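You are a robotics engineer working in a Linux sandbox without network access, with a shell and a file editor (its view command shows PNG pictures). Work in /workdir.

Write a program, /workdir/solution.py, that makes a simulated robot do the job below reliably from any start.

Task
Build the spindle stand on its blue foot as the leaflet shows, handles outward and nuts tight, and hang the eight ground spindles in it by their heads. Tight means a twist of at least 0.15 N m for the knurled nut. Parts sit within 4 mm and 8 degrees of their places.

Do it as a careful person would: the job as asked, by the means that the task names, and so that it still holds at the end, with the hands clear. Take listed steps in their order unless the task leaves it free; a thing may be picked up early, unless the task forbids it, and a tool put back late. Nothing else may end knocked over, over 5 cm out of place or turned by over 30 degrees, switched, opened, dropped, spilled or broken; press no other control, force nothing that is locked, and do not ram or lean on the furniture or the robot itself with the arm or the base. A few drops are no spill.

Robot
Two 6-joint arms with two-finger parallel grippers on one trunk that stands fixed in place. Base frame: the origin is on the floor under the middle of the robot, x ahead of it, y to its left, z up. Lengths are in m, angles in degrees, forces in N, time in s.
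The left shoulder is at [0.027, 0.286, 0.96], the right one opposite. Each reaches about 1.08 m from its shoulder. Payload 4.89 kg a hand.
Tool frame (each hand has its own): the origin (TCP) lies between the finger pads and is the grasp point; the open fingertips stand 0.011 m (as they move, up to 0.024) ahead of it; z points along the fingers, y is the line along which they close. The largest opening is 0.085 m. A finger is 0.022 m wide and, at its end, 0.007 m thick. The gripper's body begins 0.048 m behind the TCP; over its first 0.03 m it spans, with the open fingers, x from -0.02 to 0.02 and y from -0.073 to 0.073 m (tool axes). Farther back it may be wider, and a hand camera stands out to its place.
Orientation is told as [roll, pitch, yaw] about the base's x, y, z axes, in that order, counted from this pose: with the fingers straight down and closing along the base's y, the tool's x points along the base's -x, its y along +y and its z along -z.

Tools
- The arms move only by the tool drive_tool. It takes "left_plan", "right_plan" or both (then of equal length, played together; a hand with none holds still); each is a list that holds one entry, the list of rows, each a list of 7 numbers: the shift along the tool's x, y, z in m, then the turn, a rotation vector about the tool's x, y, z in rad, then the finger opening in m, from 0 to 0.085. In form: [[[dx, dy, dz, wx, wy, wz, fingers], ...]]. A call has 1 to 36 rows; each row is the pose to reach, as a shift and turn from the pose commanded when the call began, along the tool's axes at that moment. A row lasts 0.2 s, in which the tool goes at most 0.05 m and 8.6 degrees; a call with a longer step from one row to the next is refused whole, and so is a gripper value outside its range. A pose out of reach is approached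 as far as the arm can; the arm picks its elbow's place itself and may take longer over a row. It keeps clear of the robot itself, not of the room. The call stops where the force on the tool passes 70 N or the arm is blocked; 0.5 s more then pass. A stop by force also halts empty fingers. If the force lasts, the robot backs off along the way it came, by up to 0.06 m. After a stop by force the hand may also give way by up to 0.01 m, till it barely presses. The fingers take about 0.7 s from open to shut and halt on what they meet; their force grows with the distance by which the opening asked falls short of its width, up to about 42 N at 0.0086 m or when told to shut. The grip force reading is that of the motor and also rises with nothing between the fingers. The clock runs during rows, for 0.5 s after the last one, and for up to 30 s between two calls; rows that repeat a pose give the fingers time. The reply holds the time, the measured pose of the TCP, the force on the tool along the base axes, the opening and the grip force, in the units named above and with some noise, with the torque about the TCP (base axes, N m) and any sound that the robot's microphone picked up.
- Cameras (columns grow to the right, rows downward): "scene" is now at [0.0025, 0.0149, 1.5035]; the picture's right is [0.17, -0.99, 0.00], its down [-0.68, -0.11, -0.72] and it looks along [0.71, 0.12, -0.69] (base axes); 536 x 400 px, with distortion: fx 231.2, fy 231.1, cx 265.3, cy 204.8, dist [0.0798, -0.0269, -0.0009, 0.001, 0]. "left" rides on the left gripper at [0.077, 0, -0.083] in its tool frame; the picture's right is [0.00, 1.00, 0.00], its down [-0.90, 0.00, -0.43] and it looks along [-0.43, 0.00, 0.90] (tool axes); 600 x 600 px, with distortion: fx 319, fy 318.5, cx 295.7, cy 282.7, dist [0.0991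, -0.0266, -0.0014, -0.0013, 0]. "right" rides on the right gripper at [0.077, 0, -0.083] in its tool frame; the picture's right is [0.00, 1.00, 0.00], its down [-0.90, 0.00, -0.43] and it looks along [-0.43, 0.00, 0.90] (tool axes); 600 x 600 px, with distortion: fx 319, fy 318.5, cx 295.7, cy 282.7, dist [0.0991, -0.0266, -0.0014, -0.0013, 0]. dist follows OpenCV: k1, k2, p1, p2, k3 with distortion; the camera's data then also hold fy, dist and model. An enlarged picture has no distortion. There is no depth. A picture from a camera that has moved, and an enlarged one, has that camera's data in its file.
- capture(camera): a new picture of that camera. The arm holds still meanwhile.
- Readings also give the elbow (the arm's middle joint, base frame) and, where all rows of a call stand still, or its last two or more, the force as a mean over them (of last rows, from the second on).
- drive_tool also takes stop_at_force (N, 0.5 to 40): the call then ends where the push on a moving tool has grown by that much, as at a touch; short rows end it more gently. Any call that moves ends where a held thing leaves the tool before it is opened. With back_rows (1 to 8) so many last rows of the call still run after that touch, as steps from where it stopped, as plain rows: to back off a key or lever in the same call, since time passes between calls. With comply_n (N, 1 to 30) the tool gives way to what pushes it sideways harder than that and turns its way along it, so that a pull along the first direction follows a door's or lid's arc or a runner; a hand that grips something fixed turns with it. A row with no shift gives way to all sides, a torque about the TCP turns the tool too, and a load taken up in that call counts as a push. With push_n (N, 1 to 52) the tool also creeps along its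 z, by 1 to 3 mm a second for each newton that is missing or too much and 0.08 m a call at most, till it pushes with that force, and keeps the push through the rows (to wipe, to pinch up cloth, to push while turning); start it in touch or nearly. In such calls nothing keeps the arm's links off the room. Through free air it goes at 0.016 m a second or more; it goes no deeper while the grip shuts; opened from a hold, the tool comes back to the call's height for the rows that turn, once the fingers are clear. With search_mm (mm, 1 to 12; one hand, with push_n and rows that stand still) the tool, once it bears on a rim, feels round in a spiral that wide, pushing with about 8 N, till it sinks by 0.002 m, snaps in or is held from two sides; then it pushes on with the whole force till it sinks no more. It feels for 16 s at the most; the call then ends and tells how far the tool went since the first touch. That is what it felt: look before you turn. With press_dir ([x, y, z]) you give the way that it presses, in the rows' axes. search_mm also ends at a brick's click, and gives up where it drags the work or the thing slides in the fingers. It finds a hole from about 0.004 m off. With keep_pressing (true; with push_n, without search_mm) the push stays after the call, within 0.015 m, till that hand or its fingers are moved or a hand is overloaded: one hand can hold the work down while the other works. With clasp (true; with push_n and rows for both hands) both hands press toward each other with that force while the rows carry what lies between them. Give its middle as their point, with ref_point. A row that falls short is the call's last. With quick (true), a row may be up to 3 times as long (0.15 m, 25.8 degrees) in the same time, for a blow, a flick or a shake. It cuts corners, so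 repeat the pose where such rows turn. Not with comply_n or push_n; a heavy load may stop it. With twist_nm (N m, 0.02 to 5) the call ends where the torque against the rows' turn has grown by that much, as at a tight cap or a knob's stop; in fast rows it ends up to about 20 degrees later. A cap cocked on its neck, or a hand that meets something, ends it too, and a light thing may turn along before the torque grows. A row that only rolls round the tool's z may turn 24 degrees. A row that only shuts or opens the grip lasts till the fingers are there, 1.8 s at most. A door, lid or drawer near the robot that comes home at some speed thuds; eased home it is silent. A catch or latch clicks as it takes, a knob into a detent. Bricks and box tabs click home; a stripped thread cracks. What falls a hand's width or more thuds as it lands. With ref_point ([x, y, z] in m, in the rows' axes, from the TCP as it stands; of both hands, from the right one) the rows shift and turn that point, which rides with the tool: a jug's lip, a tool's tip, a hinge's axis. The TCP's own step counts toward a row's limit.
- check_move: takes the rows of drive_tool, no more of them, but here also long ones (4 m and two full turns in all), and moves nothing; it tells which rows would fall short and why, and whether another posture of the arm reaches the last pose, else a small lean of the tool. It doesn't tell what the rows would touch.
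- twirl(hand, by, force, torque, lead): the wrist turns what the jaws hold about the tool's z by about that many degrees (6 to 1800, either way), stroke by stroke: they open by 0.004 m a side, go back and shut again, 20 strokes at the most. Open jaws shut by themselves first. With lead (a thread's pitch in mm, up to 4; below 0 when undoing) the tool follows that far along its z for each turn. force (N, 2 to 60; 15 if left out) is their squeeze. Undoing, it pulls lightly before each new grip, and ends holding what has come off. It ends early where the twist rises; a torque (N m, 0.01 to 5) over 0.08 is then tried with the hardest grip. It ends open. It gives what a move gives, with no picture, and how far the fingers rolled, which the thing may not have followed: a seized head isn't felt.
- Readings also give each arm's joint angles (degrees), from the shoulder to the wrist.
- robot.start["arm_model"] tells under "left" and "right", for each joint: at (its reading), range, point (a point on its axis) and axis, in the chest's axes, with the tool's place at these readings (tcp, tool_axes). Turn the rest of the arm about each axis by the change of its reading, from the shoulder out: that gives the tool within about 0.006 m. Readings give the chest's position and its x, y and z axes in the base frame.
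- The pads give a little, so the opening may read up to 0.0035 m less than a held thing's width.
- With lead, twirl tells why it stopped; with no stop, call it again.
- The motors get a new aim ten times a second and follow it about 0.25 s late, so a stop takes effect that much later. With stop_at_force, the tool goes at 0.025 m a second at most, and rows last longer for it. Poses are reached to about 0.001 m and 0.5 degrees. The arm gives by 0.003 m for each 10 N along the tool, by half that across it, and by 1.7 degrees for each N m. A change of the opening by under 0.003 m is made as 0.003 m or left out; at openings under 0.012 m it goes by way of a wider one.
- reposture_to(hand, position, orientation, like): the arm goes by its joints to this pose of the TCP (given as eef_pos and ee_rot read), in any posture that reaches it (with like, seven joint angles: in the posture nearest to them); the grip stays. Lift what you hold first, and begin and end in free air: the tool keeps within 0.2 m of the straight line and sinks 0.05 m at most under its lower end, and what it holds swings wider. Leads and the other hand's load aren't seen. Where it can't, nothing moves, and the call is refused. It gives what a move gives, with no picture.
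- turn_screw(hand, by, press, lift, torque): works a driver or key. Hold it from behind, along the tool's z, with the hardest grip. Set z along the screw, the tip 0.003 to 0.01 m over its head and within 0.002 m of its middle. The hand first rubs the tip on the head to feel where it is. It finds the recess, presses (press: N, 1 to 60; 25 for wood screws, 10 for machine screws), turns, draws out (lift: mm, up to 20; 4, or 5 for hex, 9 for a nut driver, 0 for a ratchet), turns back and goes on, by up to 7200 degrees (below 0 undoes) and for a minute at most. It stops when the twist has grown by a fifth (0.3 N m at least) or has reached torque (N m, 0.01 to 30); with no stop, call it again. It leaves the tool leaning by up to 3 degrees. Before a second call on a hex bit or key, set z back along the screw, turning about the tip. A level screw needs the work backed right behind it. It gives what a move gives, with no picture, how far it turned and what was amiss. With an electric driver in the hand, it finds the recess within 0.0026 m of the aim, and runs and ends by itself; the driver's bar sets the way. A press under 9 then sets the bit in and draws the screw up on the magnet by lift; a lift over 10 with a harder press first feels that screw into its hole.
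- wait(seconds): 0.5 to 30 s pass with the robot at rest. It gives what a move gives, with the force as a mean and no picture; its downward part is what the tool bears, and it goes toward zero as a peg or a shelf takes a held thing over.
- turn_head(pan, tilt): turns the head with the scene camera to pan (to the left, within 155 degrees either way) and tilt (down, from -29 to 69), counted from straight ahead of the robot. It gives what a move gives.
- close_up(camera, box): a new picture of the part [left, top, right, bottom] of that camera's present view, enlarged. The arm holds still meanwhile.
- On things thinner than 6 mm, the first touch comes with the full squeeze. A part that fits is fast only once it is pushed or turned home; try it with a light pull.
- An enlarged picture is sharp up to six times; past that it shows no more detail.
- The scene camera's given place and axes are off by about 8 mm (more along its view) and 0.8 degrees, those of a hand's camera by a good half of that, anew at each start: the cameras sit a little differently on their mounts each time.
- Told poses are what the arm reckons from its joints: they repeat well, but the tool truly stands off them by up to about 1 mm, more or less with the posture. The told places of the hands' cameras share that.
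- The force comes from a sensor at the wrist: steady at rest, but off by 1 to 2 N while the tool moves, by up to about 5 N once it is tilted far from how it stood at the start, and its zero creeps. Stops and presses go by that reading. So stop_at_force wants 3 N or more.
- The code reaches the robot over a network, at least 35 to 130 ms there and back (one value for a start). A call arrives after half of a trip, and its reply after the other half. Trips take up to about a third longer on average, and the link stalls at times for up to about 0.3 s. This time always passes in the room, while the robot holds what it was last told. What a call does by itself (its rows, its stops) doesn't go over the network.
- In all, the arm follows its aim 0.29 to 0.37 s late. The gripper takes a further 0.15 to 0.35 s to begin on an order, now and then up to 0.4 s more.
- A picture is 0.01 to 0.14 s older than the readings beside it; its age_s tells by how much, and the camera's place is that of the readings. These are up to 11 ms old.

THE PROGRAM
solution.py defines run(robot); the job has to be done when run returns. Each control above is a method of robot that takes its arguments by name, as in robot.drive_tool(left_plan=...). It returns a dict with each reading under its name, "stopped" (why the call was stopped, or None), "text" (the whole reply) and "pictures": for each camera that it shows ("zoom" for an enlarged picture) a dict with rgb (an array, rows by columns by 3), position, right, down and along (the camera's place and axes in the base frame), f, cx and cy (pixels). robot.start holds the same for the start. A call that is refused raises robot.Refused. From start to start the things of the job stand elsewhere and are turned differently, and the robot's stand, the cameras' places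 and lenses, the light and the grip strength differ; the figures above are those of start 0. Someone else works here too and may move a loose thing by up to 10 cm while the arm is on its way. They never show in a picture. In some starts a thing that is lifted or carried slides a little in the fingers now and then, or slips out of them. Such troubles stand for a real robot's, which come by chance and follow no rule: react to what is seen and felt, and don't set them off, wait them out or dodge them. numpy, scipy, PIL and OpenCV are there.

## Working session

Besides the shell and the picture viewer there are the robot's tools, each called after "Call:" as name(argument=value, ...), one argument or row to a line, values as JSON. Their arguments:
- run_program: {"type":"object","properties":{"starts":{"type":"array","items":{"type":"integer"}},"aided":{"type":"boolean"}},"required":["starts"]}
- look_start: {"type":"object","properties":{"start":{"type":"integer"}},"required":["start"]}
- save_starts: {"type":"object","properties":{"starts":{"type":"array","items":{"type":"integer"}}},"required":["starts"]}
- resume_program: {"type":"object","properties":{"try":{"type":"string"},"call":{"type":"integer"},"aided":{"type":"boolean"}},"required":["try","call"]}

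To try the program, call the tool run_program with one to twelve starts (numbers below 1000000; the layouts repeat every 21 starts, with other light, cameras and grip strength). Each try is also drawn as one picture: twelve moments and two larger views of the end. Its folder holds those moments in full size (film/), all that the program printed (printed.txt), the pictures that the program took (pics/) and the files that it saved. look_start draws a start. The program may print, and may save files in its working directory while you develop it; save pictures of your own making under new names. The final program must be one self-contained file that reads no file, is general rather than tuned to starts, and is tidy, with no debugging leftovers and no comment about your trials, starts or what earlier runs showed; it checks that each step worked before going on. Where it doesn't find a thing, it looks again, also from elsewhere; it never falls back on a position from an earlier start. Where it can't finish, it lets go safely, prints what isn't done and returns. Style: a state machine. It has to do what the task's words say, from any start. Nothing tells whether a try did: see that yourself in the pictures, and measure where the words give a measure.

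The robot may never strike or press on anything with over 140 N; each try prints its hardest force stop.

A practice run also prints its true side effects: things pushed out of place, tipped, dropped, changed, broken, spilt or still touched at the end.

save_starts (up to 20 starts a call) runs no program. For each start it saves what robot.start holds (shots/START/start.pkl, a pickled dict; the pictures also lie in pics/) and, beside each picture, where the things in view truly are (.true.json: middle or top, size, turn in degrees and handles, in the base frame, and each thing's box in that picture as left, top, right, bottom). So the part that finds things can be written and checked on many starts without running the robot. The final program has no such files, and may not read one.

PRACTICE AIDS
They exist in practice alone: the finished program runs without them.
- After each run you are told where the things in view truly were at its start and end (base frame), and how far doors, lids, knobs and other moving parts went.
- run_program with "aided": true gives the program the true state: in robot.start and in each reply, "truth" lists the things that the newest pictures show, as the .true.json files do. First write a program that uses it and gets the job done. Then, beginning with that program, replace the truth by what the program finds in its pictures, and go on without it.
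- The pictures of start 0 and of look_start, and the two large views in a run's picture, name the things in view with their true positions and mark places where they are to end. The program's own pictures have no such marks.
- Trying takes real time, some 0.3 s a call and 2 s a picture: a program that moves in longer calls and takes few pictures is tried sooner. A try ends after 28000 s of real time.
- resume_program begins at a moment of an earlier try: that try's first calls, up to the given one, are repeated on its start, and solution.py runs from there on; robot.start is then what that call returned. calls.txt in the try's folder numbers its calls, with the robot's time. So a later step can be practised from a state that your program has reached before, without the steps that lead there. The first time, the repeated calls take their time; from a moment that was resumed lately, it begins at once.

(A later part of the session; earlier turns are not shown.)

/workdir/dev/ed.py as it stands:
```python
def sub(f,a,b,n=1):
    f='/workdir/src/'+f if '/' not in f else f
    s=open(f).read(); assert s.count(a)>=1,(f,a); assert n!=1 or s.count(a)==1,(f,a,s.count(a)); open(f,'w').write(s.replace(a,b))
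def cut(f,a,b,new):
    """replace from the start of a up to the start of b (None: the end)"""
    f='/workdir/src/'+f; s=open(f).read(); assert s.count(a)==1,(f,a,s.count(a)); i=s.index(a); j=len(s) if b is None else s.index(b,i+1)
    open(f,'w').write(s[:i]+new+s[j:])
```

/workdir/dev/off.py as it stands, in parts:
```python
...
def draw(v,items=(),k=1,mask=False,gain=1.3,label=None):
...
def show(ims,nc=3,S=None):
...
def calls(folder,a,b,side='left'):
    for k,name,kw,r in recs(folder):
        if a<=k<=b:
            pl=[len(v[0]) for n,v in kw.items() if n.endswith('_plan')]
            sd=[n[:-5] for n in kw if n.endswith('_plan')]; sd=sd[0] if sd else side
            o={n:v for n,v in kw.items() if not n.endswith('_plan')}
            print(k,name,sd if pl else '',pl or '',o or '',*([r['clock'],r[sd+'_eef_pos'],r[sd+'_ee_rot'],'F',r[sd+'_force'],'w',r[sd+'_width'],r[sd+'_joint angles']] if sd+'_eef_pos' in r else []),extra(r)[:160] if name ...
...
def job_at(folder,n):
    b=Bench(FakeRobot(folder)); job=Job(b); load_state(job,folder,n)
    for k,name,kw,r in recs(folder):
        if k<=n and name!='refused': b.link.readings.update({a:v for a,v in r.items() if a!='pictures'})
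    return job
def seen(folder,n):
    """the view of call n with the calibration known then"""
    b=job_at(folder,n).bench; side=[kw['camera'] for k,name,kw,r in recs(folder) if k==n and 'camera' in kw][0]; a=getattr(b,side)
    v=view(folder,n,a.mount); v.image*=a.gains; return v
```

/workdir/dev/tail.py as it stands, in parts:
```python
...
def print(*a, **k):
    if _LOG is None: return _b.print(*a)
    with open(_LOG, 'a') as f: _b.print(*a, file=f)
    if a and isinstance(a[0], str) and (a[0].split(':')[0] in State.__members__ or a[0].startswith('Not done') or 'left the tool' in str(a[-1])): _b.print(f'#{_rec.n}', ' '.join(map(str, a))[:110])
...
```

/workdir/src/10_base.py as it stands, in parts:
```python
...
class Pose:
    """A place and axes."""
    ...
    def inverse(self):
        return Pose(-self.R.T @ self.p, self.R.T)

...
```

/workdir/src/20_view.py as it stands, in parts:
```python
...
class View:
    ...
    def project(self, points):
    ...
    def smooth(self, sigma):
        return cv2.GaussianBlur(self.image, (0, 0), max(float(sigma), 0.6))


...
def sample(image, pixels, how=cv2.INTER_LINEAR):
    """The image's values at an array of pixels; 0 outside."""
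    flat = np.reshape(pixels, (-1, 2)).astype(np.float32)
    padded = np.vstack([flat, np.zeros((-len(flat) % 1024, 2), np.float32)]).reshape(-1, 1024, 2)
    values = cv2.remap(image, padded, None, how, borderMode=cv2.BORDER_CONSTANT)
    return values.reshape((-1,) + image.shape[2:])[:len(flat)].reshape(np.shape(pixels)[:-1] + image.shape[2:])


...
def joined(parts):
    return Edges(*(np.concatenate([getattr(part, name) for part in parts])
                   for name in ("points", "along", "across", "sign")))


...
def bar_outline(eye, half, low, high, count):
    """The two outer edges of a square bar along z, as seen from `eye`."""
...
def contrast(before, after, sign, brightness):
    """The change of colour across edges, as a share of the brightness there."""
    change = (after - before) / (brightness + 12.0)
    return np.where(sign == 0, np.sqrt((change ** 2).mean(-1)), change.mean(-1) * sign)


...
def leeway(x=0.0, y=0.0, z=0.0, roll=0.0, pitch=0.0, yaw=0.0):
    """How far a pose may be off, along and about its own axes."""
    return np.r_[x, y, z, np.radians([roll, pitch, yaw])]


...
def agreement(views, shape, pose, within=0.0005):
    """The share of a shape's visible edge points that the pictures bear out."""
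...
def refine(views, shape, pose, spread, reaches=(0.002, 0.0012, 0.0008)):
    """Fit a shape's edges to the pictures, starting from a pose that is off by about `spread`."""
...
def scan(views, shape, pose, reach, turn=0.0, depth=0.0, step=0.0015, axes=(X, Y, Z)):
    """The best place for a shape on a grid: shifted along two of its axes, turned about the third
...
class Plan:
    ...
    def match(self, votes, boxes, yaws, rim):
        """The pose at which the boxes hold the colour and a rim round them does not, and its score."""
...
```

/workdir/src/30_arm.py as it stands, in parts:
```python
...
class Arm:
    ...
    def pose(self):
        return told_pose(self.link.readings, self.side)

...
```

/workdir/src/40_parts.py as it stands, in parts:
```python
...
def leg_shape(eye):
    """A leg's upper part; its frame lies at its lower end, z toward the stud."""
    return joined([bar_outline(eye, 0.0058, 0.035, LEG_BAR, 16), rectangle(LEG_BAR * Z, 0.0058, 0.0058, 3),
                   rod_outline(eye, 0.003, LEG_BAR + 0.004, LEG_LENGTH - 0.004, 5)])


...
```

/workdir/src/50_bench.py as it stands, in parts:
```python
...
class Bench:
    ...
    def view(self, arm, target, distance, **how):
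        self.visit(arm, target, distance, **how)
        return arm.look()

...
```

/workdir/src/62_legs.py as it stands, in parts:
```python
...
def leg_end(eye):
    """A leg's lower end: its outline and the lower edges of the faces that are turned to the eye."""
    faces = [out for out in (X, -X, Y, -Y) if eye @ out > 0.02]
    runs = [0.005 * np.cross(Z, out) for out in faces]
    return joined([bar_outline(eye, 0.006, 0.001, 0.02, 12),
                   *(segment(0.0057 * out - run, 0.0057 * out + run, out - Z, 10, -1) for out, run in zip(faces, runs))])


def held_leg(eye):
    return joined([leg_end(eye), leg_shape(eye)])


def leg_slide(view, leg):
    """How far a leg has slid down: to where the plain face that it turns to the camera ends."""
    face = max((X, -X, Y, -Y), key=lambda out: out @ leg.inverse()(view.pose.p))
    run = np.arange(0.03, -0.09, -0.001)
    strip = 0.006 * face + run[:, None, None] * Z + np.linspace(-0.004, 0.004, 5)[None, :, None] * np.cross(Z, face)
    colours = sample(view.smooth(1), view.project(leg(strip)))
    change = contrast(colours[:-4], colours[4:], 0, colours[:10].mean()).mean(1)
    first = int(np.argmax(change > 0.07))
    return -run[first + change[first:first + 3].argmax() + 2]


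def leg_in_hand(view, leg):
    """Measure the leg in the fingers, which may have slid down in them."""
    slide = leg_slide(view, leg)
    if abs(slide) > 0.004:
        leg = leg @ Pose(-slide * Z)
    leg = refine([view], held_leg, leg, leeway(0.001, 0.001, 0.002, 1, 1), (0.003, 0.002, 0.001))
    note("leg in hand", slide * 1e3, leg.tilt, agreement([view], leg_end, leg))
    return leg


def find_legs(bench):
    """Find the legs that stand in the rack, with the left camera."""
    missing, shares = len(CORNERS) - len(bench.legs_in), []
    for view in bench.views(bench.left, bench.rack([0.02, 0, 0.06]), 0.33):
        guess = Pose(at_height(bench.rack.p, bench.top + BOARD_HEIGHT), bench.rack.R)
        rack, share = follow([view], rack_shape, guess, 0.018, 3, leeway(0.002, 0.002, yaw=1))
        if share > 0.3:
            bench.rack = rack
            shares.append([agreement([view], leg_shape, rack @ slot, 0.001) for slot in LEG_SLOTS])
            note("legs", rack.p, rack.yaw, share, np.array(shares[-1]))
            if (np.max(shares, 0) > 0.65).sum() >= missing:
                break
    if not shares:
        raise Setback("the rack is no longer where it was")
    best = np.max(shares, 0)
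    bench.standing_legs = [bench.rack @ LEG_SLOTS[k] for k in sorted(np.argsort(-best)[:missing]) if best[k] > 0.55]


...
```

View /workdir/pics/m.png

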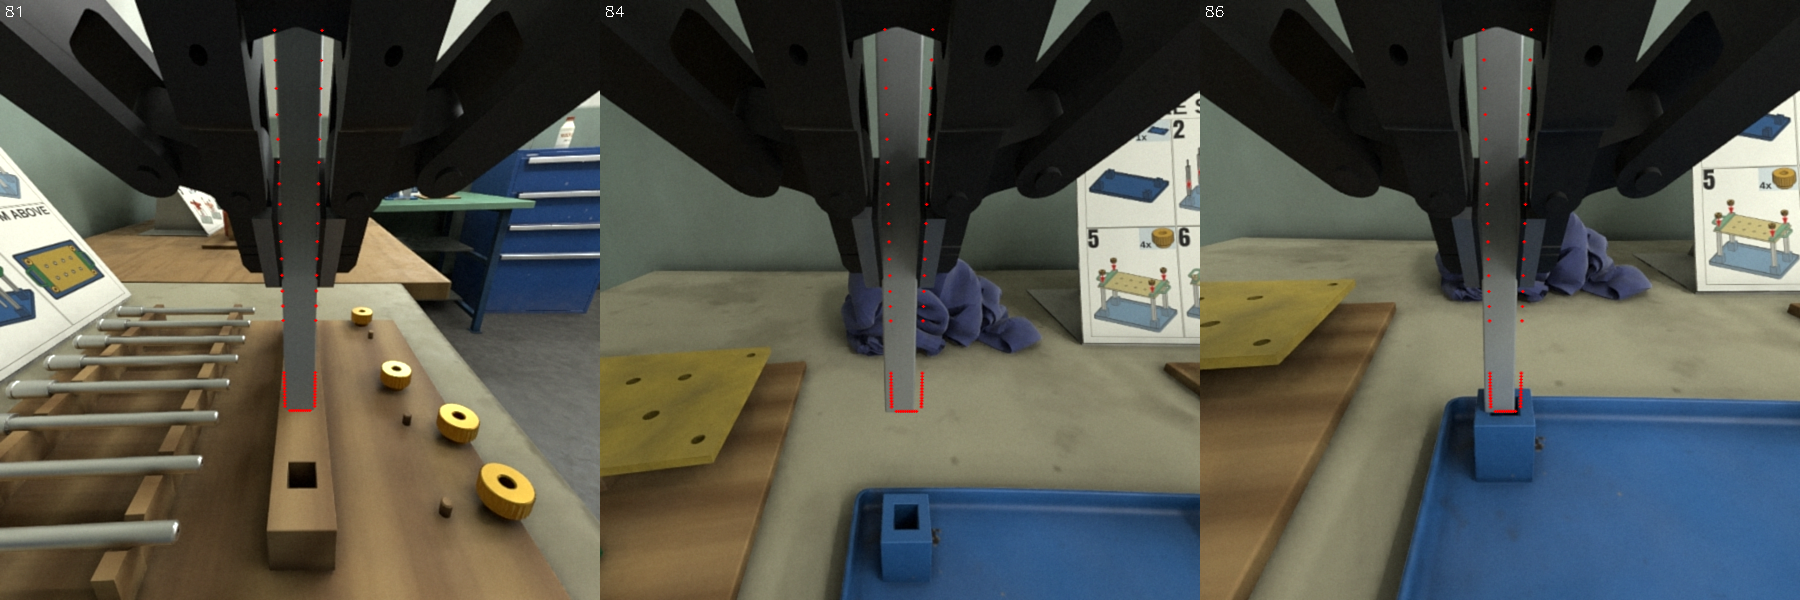

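```bash
cd /workdir && cat dev/ed.py && python3 - <<'E'
exec(open('dev/ed.py').read())
sub('src/62_legs.py','''    slide = leg_slide(view, leg)
    if abs(slide) > 0.004:
        leg = leg @ Pose(-slide * Z)
    leg = refine([view], held_leg, leg, leeway(0.001, 0.001, 0.002, 1, 1), (0.003, 0.002, 0.001))
    note("leg in hand", slide * 1e3, leg.tilt, agreement([view], leg_end, leg))
    return leg
''','''    def fitted(start):
        return refine([view], held_leg, start, leeway(0.001, 0.001, 0.002, 1, 1), (0.003, 0.002, 0.001))

    leg = fitted(leg)
    slid = fitted(leg @ Pose(-leg_slide(view, leg) * Z))
    note("leg in hand", leg_slide(view, leg) * 1e3, leg.tilt, agreement([view], leg_end, leg), agreement([view], leg_end, slid))
    return slid if agreement([view], leg_end, slid) > agreement([view], leg_end, leg) + 0.02 else leg
''')
sub('src/62_legs.py','np.linspace(-0.004, 0.004, 5)[None','np.linspace(-0.003, 0.003, 5)[None')
E
cat > dev/l2.py <<'E'
exec(open('dev/off.py').read())
import re
for f in sorted(glob.glob('runs/029_start*')+glob.glob('runs/028_start*')+['runs/025_start45']):
    f=f.split('/')[1]
    try: L=open(f'runs/{f}/log.txt').read().split('\n')
    except: continue
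    st=None
    for l in L:
        if l.startswith('=='): st=l.split()[2]
        m=re.match(r'#(\d+) leg in hand (\S+) (\S+) (\S+)',l)
        if m and st=='SEAT_LEG':
            n=int(m[1])
            try:
                v=seen(f,n); job=job_at(f,n); leg=v.tool@job.held
            except Exception as e: print(f,n,'ERR',e); continue
            note=lambda *a: None
            g=leg_in_hand(v,leg); d=leg.inverse()(g.p)*1e3; a=agreement([v],leg_end,g)
            if abs(d[2])>3 or a<0.9 or abs(float(m[2]))>4: print(f,n,'was',m[2],m[4],'now',d.round(1),round(a,2))
E
python3 dev/l2.py
```

```text
def sub(f,a,b,n=1):
    f='/workdir/src/'+f if '/' not in f else f
    s=open(f).read(); assert s.count(a)>=1,(f,a); assert n!=1 or s.count(a)==1,(f,a,s.count(a)); open(f,'w').write(s.replace(a,b))
def cut(f,a,b,new):
    """replace from the start of a up to the start of b (None: the end)"""
    f='/workdir/src/'+f; s=open(f).read(); assert s.count(a)==1,(f,a,s.count(a)); i=s.index(a); j=len(s) if b is None else s.index(b,i+1)
    open(f,'w').write(s[:i]+new+s[j:])
025_start45 84 was 2.0 0.7059 now [-1.4 -0.3 -0. ] 0.71
025_start45 86 was 1.0 0.7059 now [-1.8 -0.2 -0. ] 0.71
025_start45 119 was 1.0 0.7059 now [-1.8 -0.2 -0. ] 0.71
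025_start45 121 was 2.0 0.7059 now [-2.3 -0.3 -2. ] 0.71
025_start45 147 was -10.0 0.0588 now [ 0.1  0.3 -1.4] 0.32
025_start45 149 was -24.0 0.6667 now [-2.2  0.3 -1.5] 0.76
025_start45 192 was -1.0 0.8529 now [ 0.2 -1.1  0.7] 0.85
028_start10 82 was 1.0 0.5294 now [-1.  -0.6 -1. ] 0.56
028_start10 84 was 1.0 0.7059 now [-1.   0.1  0. ] 0.71
028_start10 107 was 1.0 0.6765 now [-0.7 -0.1  0. ] 0.68
028_start10 109 was 2.0 0.7059 now [-0.6  0.2  0. ] 0.71
028_start10 134 was 2.0 0.8824 now [-0.9  0.2 -1.6] 0.88
028_start11 87 was 1.0 0.6176 now [-0.7 -0.6 -2. ] 0.68
028_start11 89 was 1.0 0.7059 now [-0.9 -0.2 -0. ] 0.71
028_start11 115 was 1.0 0.7059 now [-0.6 -1.4 -0.9] 0.74
028_start11 117 was 1.0 0.7059 now [-0.7 -0.6 -0. ] 0.71
028_start11 143 was 24.0 0.7647 now [ -0.7   0.1 -24.4] 0.76
028_start45 83 was 2.0 0.7059 now [-1.3 -0.4 -0. ] 0.71
028_start45 85 was 2.0 0.7059 now [-1.5 -0.4  0. ] 0.71
028_start45 109 was 1.0 0.7059 now [-1.3 -0.4  0. ] 0.71
028_start45 111 was 1.0 0.7059 now [-1.4 -0.3  0. ] 0.71
028_start45 137 was -9.0 0.0294 now [-2.5  0.2 -1.8] 0.91
028_start45 139 was 10.0 1.0 now [-2.6  0.3 -1.4] 1.0
028_start45 167 was -1.0 0.7353 now [ 0.2 -1.5  0.1] 0.88
028_start50 98 was 0.0 0.7059 now [-1.4 -0.6 -0. ] 0.71
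028_start50 100 was 0.0 0.7059 now [-1.5 -0.3 -0. ] 0.71
028_start50 121 was 0.0 0.7059 now [-0.4 -0.3 -0. ] 0.71
028_start50 123 was 0.0 0.7059 now [-0.7 -0.4 -0. ] 0.71
028_start50 170 was -1.0 0.8824 now [ 0.3 -0.7  0.7] 0.88
028_start6 83 was 2.0 0.7059 now [0.7 0.1 0. ] 0.71
028_start6 85 was 1.0 0.7059 now [1.2 0.2 0. ] 0.71
028_start6 110 was 1.0 0.6765 now [ 0.7  0.1 -0. ] 0.68
028_start6 112 was 1.0 0.8824 now [ 0.6  0.3 -0.1] 0.88
028_start7 119 was 3.0 0.4706 now [ 1.9 -0.4 -3.3] 0.68
028_start7 121 was 2.0 0.7059 now [ 1.6 -0.1  0. ] 0.71
028_start7 158 was 0.0 0.3529 now [ 1.7 -0.1 -1. ] 0.62
028_start7 160 was 0.0 0.7059 now [1.6 0.2 0. ] 0.71
028_start8 86 was 0.0 0.4412 now [ 1.4 -0.6  0. ] 0.71
028_start8 88 was -1.0 0.7059 now [ 1.1 -0.4  0. ] 0.71
028_start8 114 was 0.0 0.7059 now [ 1.4 -0.4 -0. ] 0.71
028_start8 116 was 0.0 0.7059 now [ 1.2 -0.7 -0. ] 0.71
028_start8 142 was 0.0 0.8824 now [ 1.1  0.3 -0.3] 0.88
028_start9 84 was 1.0 0.6471 now [-0.7 -0.3 -2. ] 0.71
028_start9 86 was 1.0 0.7059 now [ 0.2 -0.2 -0. ] 0.71
028_start9 105 was 1.0 0.7941 now [ 0.  -0.3  0.1] 0.79
028_start9 107 was 1.0 0.7353 now [0.4 0.1 0.3] 0.74
028_start9 157 was 1.0 0.8824 now [ 1.   0.4 -1.3] 0.88
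029_start63 84 was -26.0 0.1176 now [ 1.7  0.  -1. ] 0.35
029_start63 86 was -28.0 0.0 now [ 2.3  0.5 -0.1] 0.88
029_start63 152 was -26.0 0.1176 now [ 0.2  0.  26. ] 0.12
029_start63 154 was -28.0 0.0 now [ 2.4  0.  27.6] 0.47
029_start63 360 was 0.0 0.3529 now [ 2.1 -0.2  0. ] 0.41
029_start63 362 was 0.0 0.8529 now [ 2.2 -0.4  0.5] 0.85
029_start63 485 was -3.0 0.6176 now [0.2 1.8 1.9] 0.76
029_start63 487 was -5.0 0.9706 now [0.3 1.8 2.3] 0.97
029_start63 511 was -1.0 0.8824 now [-0.3 -0.4  0.5] 0.88
029_start64 86 was -20.0 0.0 now [ 2.2 -0.2 -0. ] 0.59
029_start64 88 was 19.0 0.9706 now [2.6 0.1 0.3] 0.97
029_start64 111 was -1.0 0.3529 now [ 2.5 -0.5  1. ] 0.71
029_start64 113 was 0.0 0.6765 now [ 2.5 -0.2 -0. ] 0.68
029_start64 225 was -15.0 0.7059 now [0.3 1.9 2. ] 0.56
029_start64 227 was 13.0 1.0 now [0.5 1.6 1.7] 1.0
029_start65 84 was 2.0 0.7059 now [ 0.8 -0.3 -0. ] 0.71
029_start65 86 was 2.0 0.7059 now [ 0.8 -0.2 -0. ] 0.71
029_start65 113 was 2.0 0.7059 now [ 1.1 -0.5 -0. ] 0.71
029_start65 115 was 2.0 0.7059 now [ 1.  -0.4 -0. ] 0.71
029_start65 136 was 1.0 0.8529 now [ 0.4  0.3 -1.5] 0.88
029_start65 165 was 0.0 0.8824 now [ 0.1  0.2 -0.4] 0.88
029_start66 185 was 1.0 0.4412 now [0.2 0.1 0.8] 0.44
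029_start66 215 was -2.0 0.7353 now [-0.8 -1.1  1.4] 0.79
029_start66 244 was -2.0 0.6765 now [-1.7 -0.6  1. ] 0.85
029_start67 85 was 3.0 0.7059 now [-0.2 -0.2  0. ] 0.71
029_start67 87 was 2.0 0.7059 now [-0.1  0.2 -0. ] 0.71
029_start67 113 was 1.0 0.7059 now [-0.2 -0.5 -0. ] 0.71
029_start67 115 was 1.0 0.7059 now [-0.3 -0.3 -0. ] 0.71
029_start67 170 was 0.0 0.8235 now [ 0.1 -0.1 -0.6] 0.82
029_start68 85 was 1.0 0.7059 now [-1.9 -0.3  0.4] 0.71
029_start68 87 was 0.0 0.7647 now [-2.  -0.4  0.5] 0.76
029_start68 116 was 1.0 0.1471 now [-1.6 -0.2 -1. ] 0.71
029_start68 118 was 0.0 0.7059 now [-1.7 -0.5 -0.6] 0.74
029_start69 98 was 1.0 0.6471 now [ 0.3  0.5 -2.8] 0.68
029_start69 151 was -3.0 0.7059 now [0.3 0.2 2.9] 0.85
029_start69 374 was -3.0 0.7647 now [-0.   1.8 -0.9] 0.76
029_start70 89 was -1.0 0.2941 now [ 1.2 -0.1 -0. ] 0.35
029_start70 91 was -1.0 0.4118 now [ 2.4 -0.1  1. ] 0.59
029_start70 111 was -1.0 0.5588 now [ 1.7 -0.4  1.2] 0.79
029_start70 113 was 1.0 0.7647 now [ 1.7 -0.4  1.2] 0.76
029_start71 85 was 2.0 0.7059 now [ 0.7  0.  -0. ] 0.71
029_start71 87 was 2.0 0.7059 now [ 0.5  0.4 -0. ] 0.71
029_start71 110 was 3.0 0.7059 now [ 0.3 -0.1  0. ] 0.71
029_start71 112 was 3.0 0.7059 now [ 0.3  0.5 -0. ] 0.71
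029_start71 170 was -1.0 0.7941 now [ 0.  -0.5  0.1] 0.79
029_start73 83 was 0.0 0.4412 now [1.5 0.  0. ] 0.5
029_start73 85 was 1.0 0.7059 now [ 2.2  0.1 -1. ] 0.71
029_start73 105 was 0.0 0.3529 now [ 1.9 -0.2  0. ] 0.53
029_start73 107 was 0.0 0.7059 now [ 1.9 -0.2 -0. ] 0.71
029_start73 124 was 0.0 0.8235 now [1.7 0.3 0.1] 0.82
029_start73 147 was -1.0 0.8824 now [-0.3  0.6  0.3] 0.88
029_start74 85 was -1.0 0.3235 now [ 1.8 -0.1  1. ] 0.44
029_start74 87 was -1.0 0.4412 now [ 1.7 -0.2  1. ] 0.35
029_start74 114 was -1.0 0.5 now [ 1.9 -0.3  1. ] 0.71
029_start74 116 was -1.0 0.7059 now [ 1.9 -0.2  1. ] 0.47
```

```bash
cd /workdir && python3 - <<'E'
exec(open('dev/ed.py').read())
cut('62_legs.py','def held_leg(eye):','def find_legs','''def leg_sides(eye):
    return bar_outline(eye, 0.006, 0.002, 0.04, 20)


def held_leg(eye):
    return joined([leg_end(eye), leg_shape(eye)])


def leg_slide(view, leg, face):
    """How far a leg has slid down: to where the plain face that it turns to the camera ends."""
    run = np.arange(0.03, -0.09, -0.001)
    strip = 0.006 * face + run[:, None, None] * Z + np.linspace(-0.003, 0.003, 5)[None, :, None] * np.cross(Z, face)
    colours = sample(view.smooth(1), view.project(leg(strip)))
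    change = contrast(colours[:-4], colours[4:], 0, colours[:10].mean()).mean(1)
    first = int(np.argmax(change > 0.07))
    return -run[first + change[first:first + 3].argmax() + 2]


def leg_in_hand(view, leg):
    """Measure the leg in the fingers; that it has slid up in them counts only if its end shows there."""
    face = max((X, -X, Y, -Y), key=lambda out: out @ leg.inverse()(view.pose.p))
    leg = scan([view], leg_sides, leg, (0.004, 0), step=0.0005, axes=(np.cross(Z, face), face, Z))
    slide = leg_slide(view, leg, face)
    slid = leg @ Pose(-slide * Z)
    if slide > 0.004 or slide < -0.004 and agreement([view], leg_end, slid, 0.001) > agreement([view], leg_end, leg, 0.001) + 0.1:
        leg = slid
    leg = refine([view], held_leg, leg, leeway(0.001, 0.001, 0.002, 1, 1), (0.002, 0.0015, 0.001))
    note("leg in hand", slide * 1e3, leg.tilt, agreement([view], leg_end, leg))
    return leg


''')
E
sed -i 's/if abs(d\[2\])>3 or a<0.9 or/if abs(d[2])>3 or a<0.68 or/' dev/l2.py; python3 dev/l2.py
```

```text
025_start45 84 was 2.0 0.7059 now [-1.5 -0.3  0. ] 0.68
025_start45 147 was -10.0 0.0588 now [-2.6  0.2 -1.6] 0.79
025_start45 149 was -24.0 0.6667 now [-2.8  0.1 -1.7] 1.0
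028_start10 82 was 1.0 0.5294 now [-1.4  0.1 -0. ] 0.62
028_start11 87 was 1.0 0.6176 now [-0.7 -0.3  0. ] 0.65
028_start11 143 was 24.0 0.7647 now [ -0.7  -0.1 -24.6] 0.76
028_start45 137 was -9.0 0.0294 now [-2.6  0.6 -1.4] 0.88
028_start45 139 was 10.0 1.0 now [-2.6  0.4 -1.4] 1.0
028_start6 83 was 2.0 0.7059 now [0.7 0.1 0. ] 0.68
028_start6 110 was 1.0 0.6765 now [ 0.9  0.1 -0. ] 0.56
028_start7 119 was 3.0 0.4706 now [ 1.9 -0.2  0. ] 0.65
028_start7 158 was 0.0 0.3529 now [ 1.7  0.4 -0. ] 0.65
028_start9 84 was 1.0 0.6471 now [-0.6 -0.1  0. ] 0.65
029_start63 84 was -26.0 0.1176 now [ 2.9 -0.2  0. ] 0.71
029_start63 86 was -28.0 0.0 now [ 2.3  0.2 -0.4] 0.88
029_start63 152 was -26.0 0.1176 now [ 2.5 -0.3 26. ] 0.68
029_start63 154 was -28.0 0.0 now [ 2.7 -0.1 27.6] 0.76
029_start63 331 was -2.0 0.6765 now [-0.1  1.7  1.1] 0.68
029_start63 485 was -3.0 0.6176 now [-0.4  1.7 -1.1] 0.62
029_start63 487 was -5.0 0.9706 now [ 0.1  1.7 -0. ] 0.71
029_start64 86 was -20.0 0.0 now [ 2.4 -0.1 -0. ] 0.68
029_start64 88 was 19.0 0.9706 now [ 2.7 -0.1  0.1] 0.97
029_start64 225 was -15.0 0.7059 now [-0.2  1.9  0.9] 0.47
029_start64 227 was 13.0 1.0 now [-0.   1.7 -0.7] 0.97
029_start66 185 was 1.0 0.4412 now [ 0.1  0.  -1. ] 0.41
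029_start68 118 was 0.0 0.7059 now [-2.   0.2  0.1] 0.68
029_start69 98 was 1.0 0.6471 now [ 0.4 -0.   0. ] 0.62
029_start70 89 was -1.0 0.2941 now [2.3 0.  0. ] 0.5
029_start73 83 was 0.0 0.4412 now [1.8 0.  0. ] 0.65
029_start74 85 was -1.0 0.3235 now [ 2.  -0.1 -0. ] 0.59
```

```bash
cd /workdir && cat > dev/l1.py <<'E'
exec(open('dev/off.py').read())
ims=[]
for f,n in (('029_start63',152),('029_start63',154),('029_start66',185),('029_start64',225)):
    v=seen(f,n); job=job_at(f,n); leg=v.tool@job.held
    ims.append(draw(v,[(held_leg,leg),(held_leg,leg_in_hand(v,leg))],label=n)[:520,150:450])
show(ims,4)
E
python3 dev/l1.py
```

```text
#0 leg in hand -26.0 0.0627 0.6765
#0 leg in hand -28.0 0.0661 0.7647
#0 leg in hand -1.0 0.3094 0.4118
#0 leg in hand -2.0 0.1474 0.4706
```

View /workdir/pics/m.png

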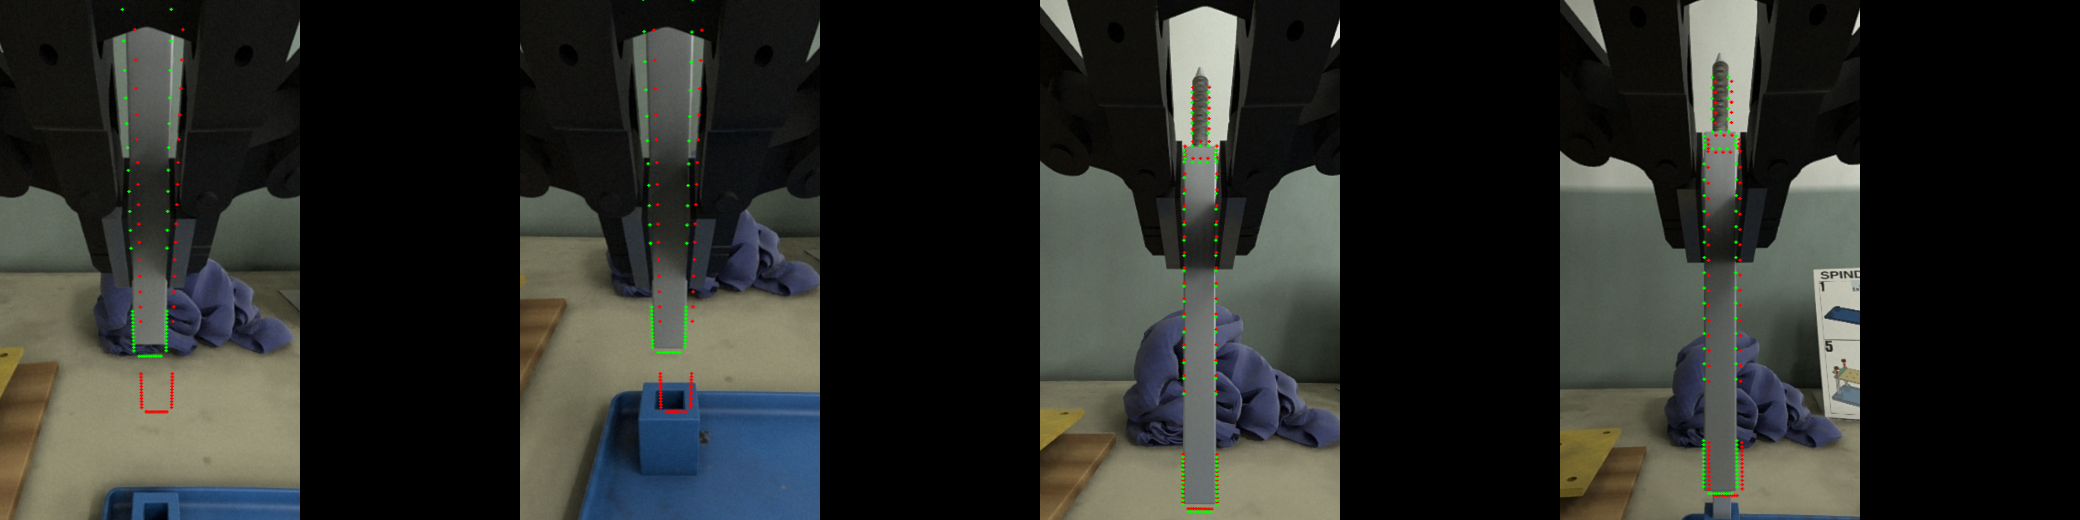

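```bash
cd /workdir && awk '/^== #3[0-9][0-9]/{p=1} p' runs/029_start71/log.txt | cut -c1-230 | head -70; python3 - <<'E'
exec(open('dev/off.py').read())
calls('029_start71',360,385)
E
```

```text
== #304 PASS_SPINDLE t=493 real=618 cpu=35
#306 INJECTED right [ 0.8056 -0.0394  0.9065]
PASS_SPINDLE: injected drop
== #307 RECOVER t=499 real=630 cpu=36
#314 rack [ 0.7641 -0.081   0.7487] 0.0 0.761
#319 stand by yellow 0.9382 [0.7375 0.2356 0.8787] -90.2048 0.4028
#322 stand by yellow 0.9051 [0.7377 0.2359 0.8787] -90.22 0.7917
#325 nut on stud [-0.0296 -0.04   -0.1179] 0.3026
#325 nut on stud [-0.1096 -0.1591  6.5881] 0.3333
#325   hangs [-1.6502 -1.1392  0.0074] 0.1
#325   hangs [-1. -2.  0.] 0.025
#325   hangs [-1.8899 -2.0844  0.0008] 0.1
#325   hangs [-1.6011  0.9824 -0.0655] 0.175
#327 nut on stud [-0.0099 -0.0875 -0.3015] 0.2763
#327 nut on stud [-0.2084 -0.022   9.1981] 0.4737
#327   hangs [-2.0383  0.0201 -0.0893] 0.075
#327   hangs [-2.  2.  0.] 0.05
#327   hangs [-1.9057  1.8992  0.0029] 0.175
#327   hangs [2.  0.5 0. ] 0.05
#327 review [0, 1, 2, 3] True [-1, 1] [] [] []
== #327 FETCH_SPINDLE t=527 real=668 cpu=37
#331 rack by block [-0.089  -0.1802  0.    ] -0.0421 0.625
#331 slots [0.7087 0.7722 0.818  0.846  0.8539 0.8532 0.1155 0.    ]
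== #331 PICK_UP_SPINDLE t=533 real=678 cpu=38
#345 spindles [(array([ 0.8831, -0.0084,  0.7759]), array([ 0.9901, -0.123 ,  0.0671]), np.float64(0.88)), (array([ 0.7935, -0.0334,  0.754 ]), array([-0.1065, -0.9909, -0.0827]), np.float64(0.63)), (array([ 0.8597, -0.066 ,  0.85
#351 spindles [(array([ 0.8806, -0.0062,  0.7702]), array([ 0.936 , -0.1855,  0.2992]), np.float64(0.92)), (array([ 0.8531, -0.0553,  0.8956]), array([ 0.999 , -0.0314,  0.0306]), np.float64(0.13))]
#351 lying spindle [-0.0159  0.      0.05  ] [ 0.2935 -0.0582 -0.9542]
== #356 PASS_SPINDLE t=578 real=743 cpu=46
#362 offered [ 4.5779  8.1038 -0.1911] 0.525
#364 met [ -3.3391 -12.1488 -12.161 ] [ 2.   1.2 -0.3]
#366 met [ -2.9391 -10.9488 -10.761 ] [ 1.9  0.6 -0.4]
#368 met [-2.2391 -9.6488 -9.861 ] [ 1.9  1.  -0.9]
PASS_SPINDLE: the fingers could not take hold
== #370 RECOVER t=599 real=779 cpu=46
#374 set down [-0.3 -0.3  1.7] [0.7 0.7 0.3]
RECOVER: there is no free way for the left arm
== #377 RECOVER t=625 real=819 cpu=48
RECOVER: there is no free way for the left arm
== #378 RECOVER t=627 real=822 cpu=48
RECOVER: there is no free way for the left arm
== #379 RECOVER t=630 real=826 cpu=48
RECOVER: there is no free way for the left arm
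== #379 RECOVER t=630 real=826 cpu=49
RECOVER: there is no free way for the left arm
== #379 RECOVER t=630 real=826 cpu=49
RECOVER: there is no free way for the left arm
== #379 GIVE_UP t=630 real=827 cpu=49
Not done: 8 x spindle
== #379 FINISH t=630 real=827 cpu=49
FINISH: there is no free way for the left arm
360 drive_tool left [15]  586.6 [0.838, 0.0792, 1.0195] [-44.9, 0.3, -15.0] F [2.2, 0.3, -1.3] w 0.0259 [2.9, 53.4, 0.0, 36.9, 78.3, 46.4, -16.8] 
361 drive_tool left [3]  588.0 [0.83, 0.0569, 0.9983] [-45.1, -0.4, -15.0] F [2.9, 0.5, -1.3] w 0.0259 [4.4, 52.4, 0.0, 42.4, 84.8, 45.8, -14.8] 
362 close_up   {'camera': 'left', 'box': [234, 238, 354, 358]} 
363 drive_tool left [3]  589.6 [0.8231, 0.0632, 0.995] [-45.3, 0.0, -14.9] F [2.2, -0.7, -0.5] w 0.0259 [4.0, 51.2, 0.0, 45.1, 85.3, 45.7, -15.4] 
364 drive_tool left [3] {'stop_at_force': 6} 591.5 [0.82, 0.051, 0.9824] [-45.3, 0.0, -14.9] F [2.0, 1.2, -0.3] w 0.0259 [4.8, 51.4, 0.0, 46.7, 88.1, 45.6, -14.2] stopped in row 2 (left hand): the force on the tool changed by as much as was asked; the commanded pose now lies on the row's line, as far along as the tool got
365 drive_tool left [2]  592.6 [0.8206, 0.0535, 0.9855] [-45.3, 0.0, -14.9] F [1.5, 0.9, -1.4] w 0.0259 [4.7, 51.3, 0.0, 46.3, 87.4, 45.6, -14.4] 
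366 drive_tool left [3] {'stop_at_force': 6} 594.0 [0.8196, 0.0498, 0.981] [-45.3, 0.0, -14.9] F [1.9, 0.6, -0.4] w 0.0262 [5.0, 51.4, 0.0, 46.8, 88.3, 45.6, -14.0] stopped in row 2 (left hand): the force on the tool changed by as much as was asked; the commanded pose now lies on the row's line, as far along as the tool got
367 drive_tool left [2]  595.1 [0.8202, 0.0521, 0.9842] [-45.3, 0.0, -14.9] F [1.9, 0.2, -1.8] w 0.0259 [4.8, 51.4, 0.0, 46.5, 87.7, 45.6, -14.3] 
368 drive_tool left [2] {'stop_at_force': 6} 596.5 [0.8189, 0.0485, 0.9801] [-45.2, 0.0, -14.9] F [1.9, 1.0, -0.9] w 0.0262 [5.0, 51.3, 0.0, 47.2, 88.7, 45.6, -13.9] stopped in row 1 (left hand): the force on the tool changed by as much as was asked; the commanded pose now lies on the row's line, as far along as the tool got
369 drive_tool left [2]  597.7 [0.8195, 0.0509, 0.9826] [-45.3, 0.0, -14.9] F [1.4, 0.6, -1.2] w 0.0259 [4.9, 51.3, 0.0, 46.8, 88.1, 45.6, -14.2] 
370 drive_tool left [3]  599.0 [0.8267, 0.0751, 1.0078] [-45.3, 0.0, -14.9] F [2.1, 0.2, -1.1] w 0.0259 [3.1, 51.1, 0.0, 43.2, 82.6, 45.9, -16.5] 
371 drive_tool right [4] {'stop_at_force': 20} 603.0 [0.7955, -0.0486, 0.9921] [0.0, -44.4, 75.1] F [-1.4, -1.6, 1.7] w 0.0077 [6.0, 37.7, 0.0, 77.1, 134.1, 49.2, -61.9] 
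372 check_move right [32]  every row is in reach
373 drive_tool right [32]  611.2 [0.8578, -0.0031, 0.815] [0.1, -17.4, -11.1] F [0.4, 0.4, -0.1] w 0.0077 [21.5, 61.2, 0.0, 50.4, 126.5, 99.2, 31.4] 
374 drive_tool right [15] {'stop_at_force': 5} 614.9 [0.8573, -0.0029, 0.7807] [0.1, -18.1, -11.1] F [0.7, 0.7, 0.3] w 0.0077 [21.6, 63.4, 0.0, 51.7, 130.6, 99.6, 31.4] stopped in row 15 (right hand): the force on the tool changed by as much as was asked; the commanded pose now lies on the row's line, as far along as the tool g
375 drive_tool right [1]  616.2 [0.8573, -0.0029, 0.7807] [0.1, -18.1, -11.1] F [0.2, 0.5, 0.2] w 0.0192 [21.6, 63.4, 0.0, 51.7, 130.5, 99.5, 31.4] 
376 drive_tool right [5]  618.0 [0.852, -0.0019, 0.8157] [0.1, -18.1, -11.1] F [0.3, 0.1, 0.0] w 0.0192 [21.8, 60.3, 0.0, 52.4, 128.1, 99.6, 31.6] 
377 drive_tool right [10] {'stop_at_force': 20} 624.6 [0.8445, -0.0085, 0.9436] [-1.3, -17.1, -12.3] F [0.8, 0.1, 0.8] w 0.0192 [21.9, 53.4, 0.0, 45.7, 112.7, 100.6, 33.1] stopped in row 8 (right hand): the force on the tool changed by as much as was asked (hand on the other arm); the commanded pose now lies on the row's line, as 
378 drive_tool right [3] {'stop_at_force': 20} 627.2 [0.8453, -0.0106, 0.9625] [-4.3, -17.2, -12.2] F [2.1, 1.1, -1.1] w 0.0192 [22.5, 54.4, 0.0, 40.6, 106.9, 103.3, 33.9] stopped in row 2 (right hand): the force on the tool changed by as much as was asked (hand on the other arm); the commanded pose now lies on the row's line, as 
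379 drive_tool right [2] {'stop_at_force': 20} 630.0 [0.8449, -0.0105, 0.9991] [-4.3, -17.3, -11.9] F [0.9, -0.4, -6.6] w 0.0189 [22.5, 53.8, 0.0, 36.5, 102.3, 103.2, 33.6] 
```

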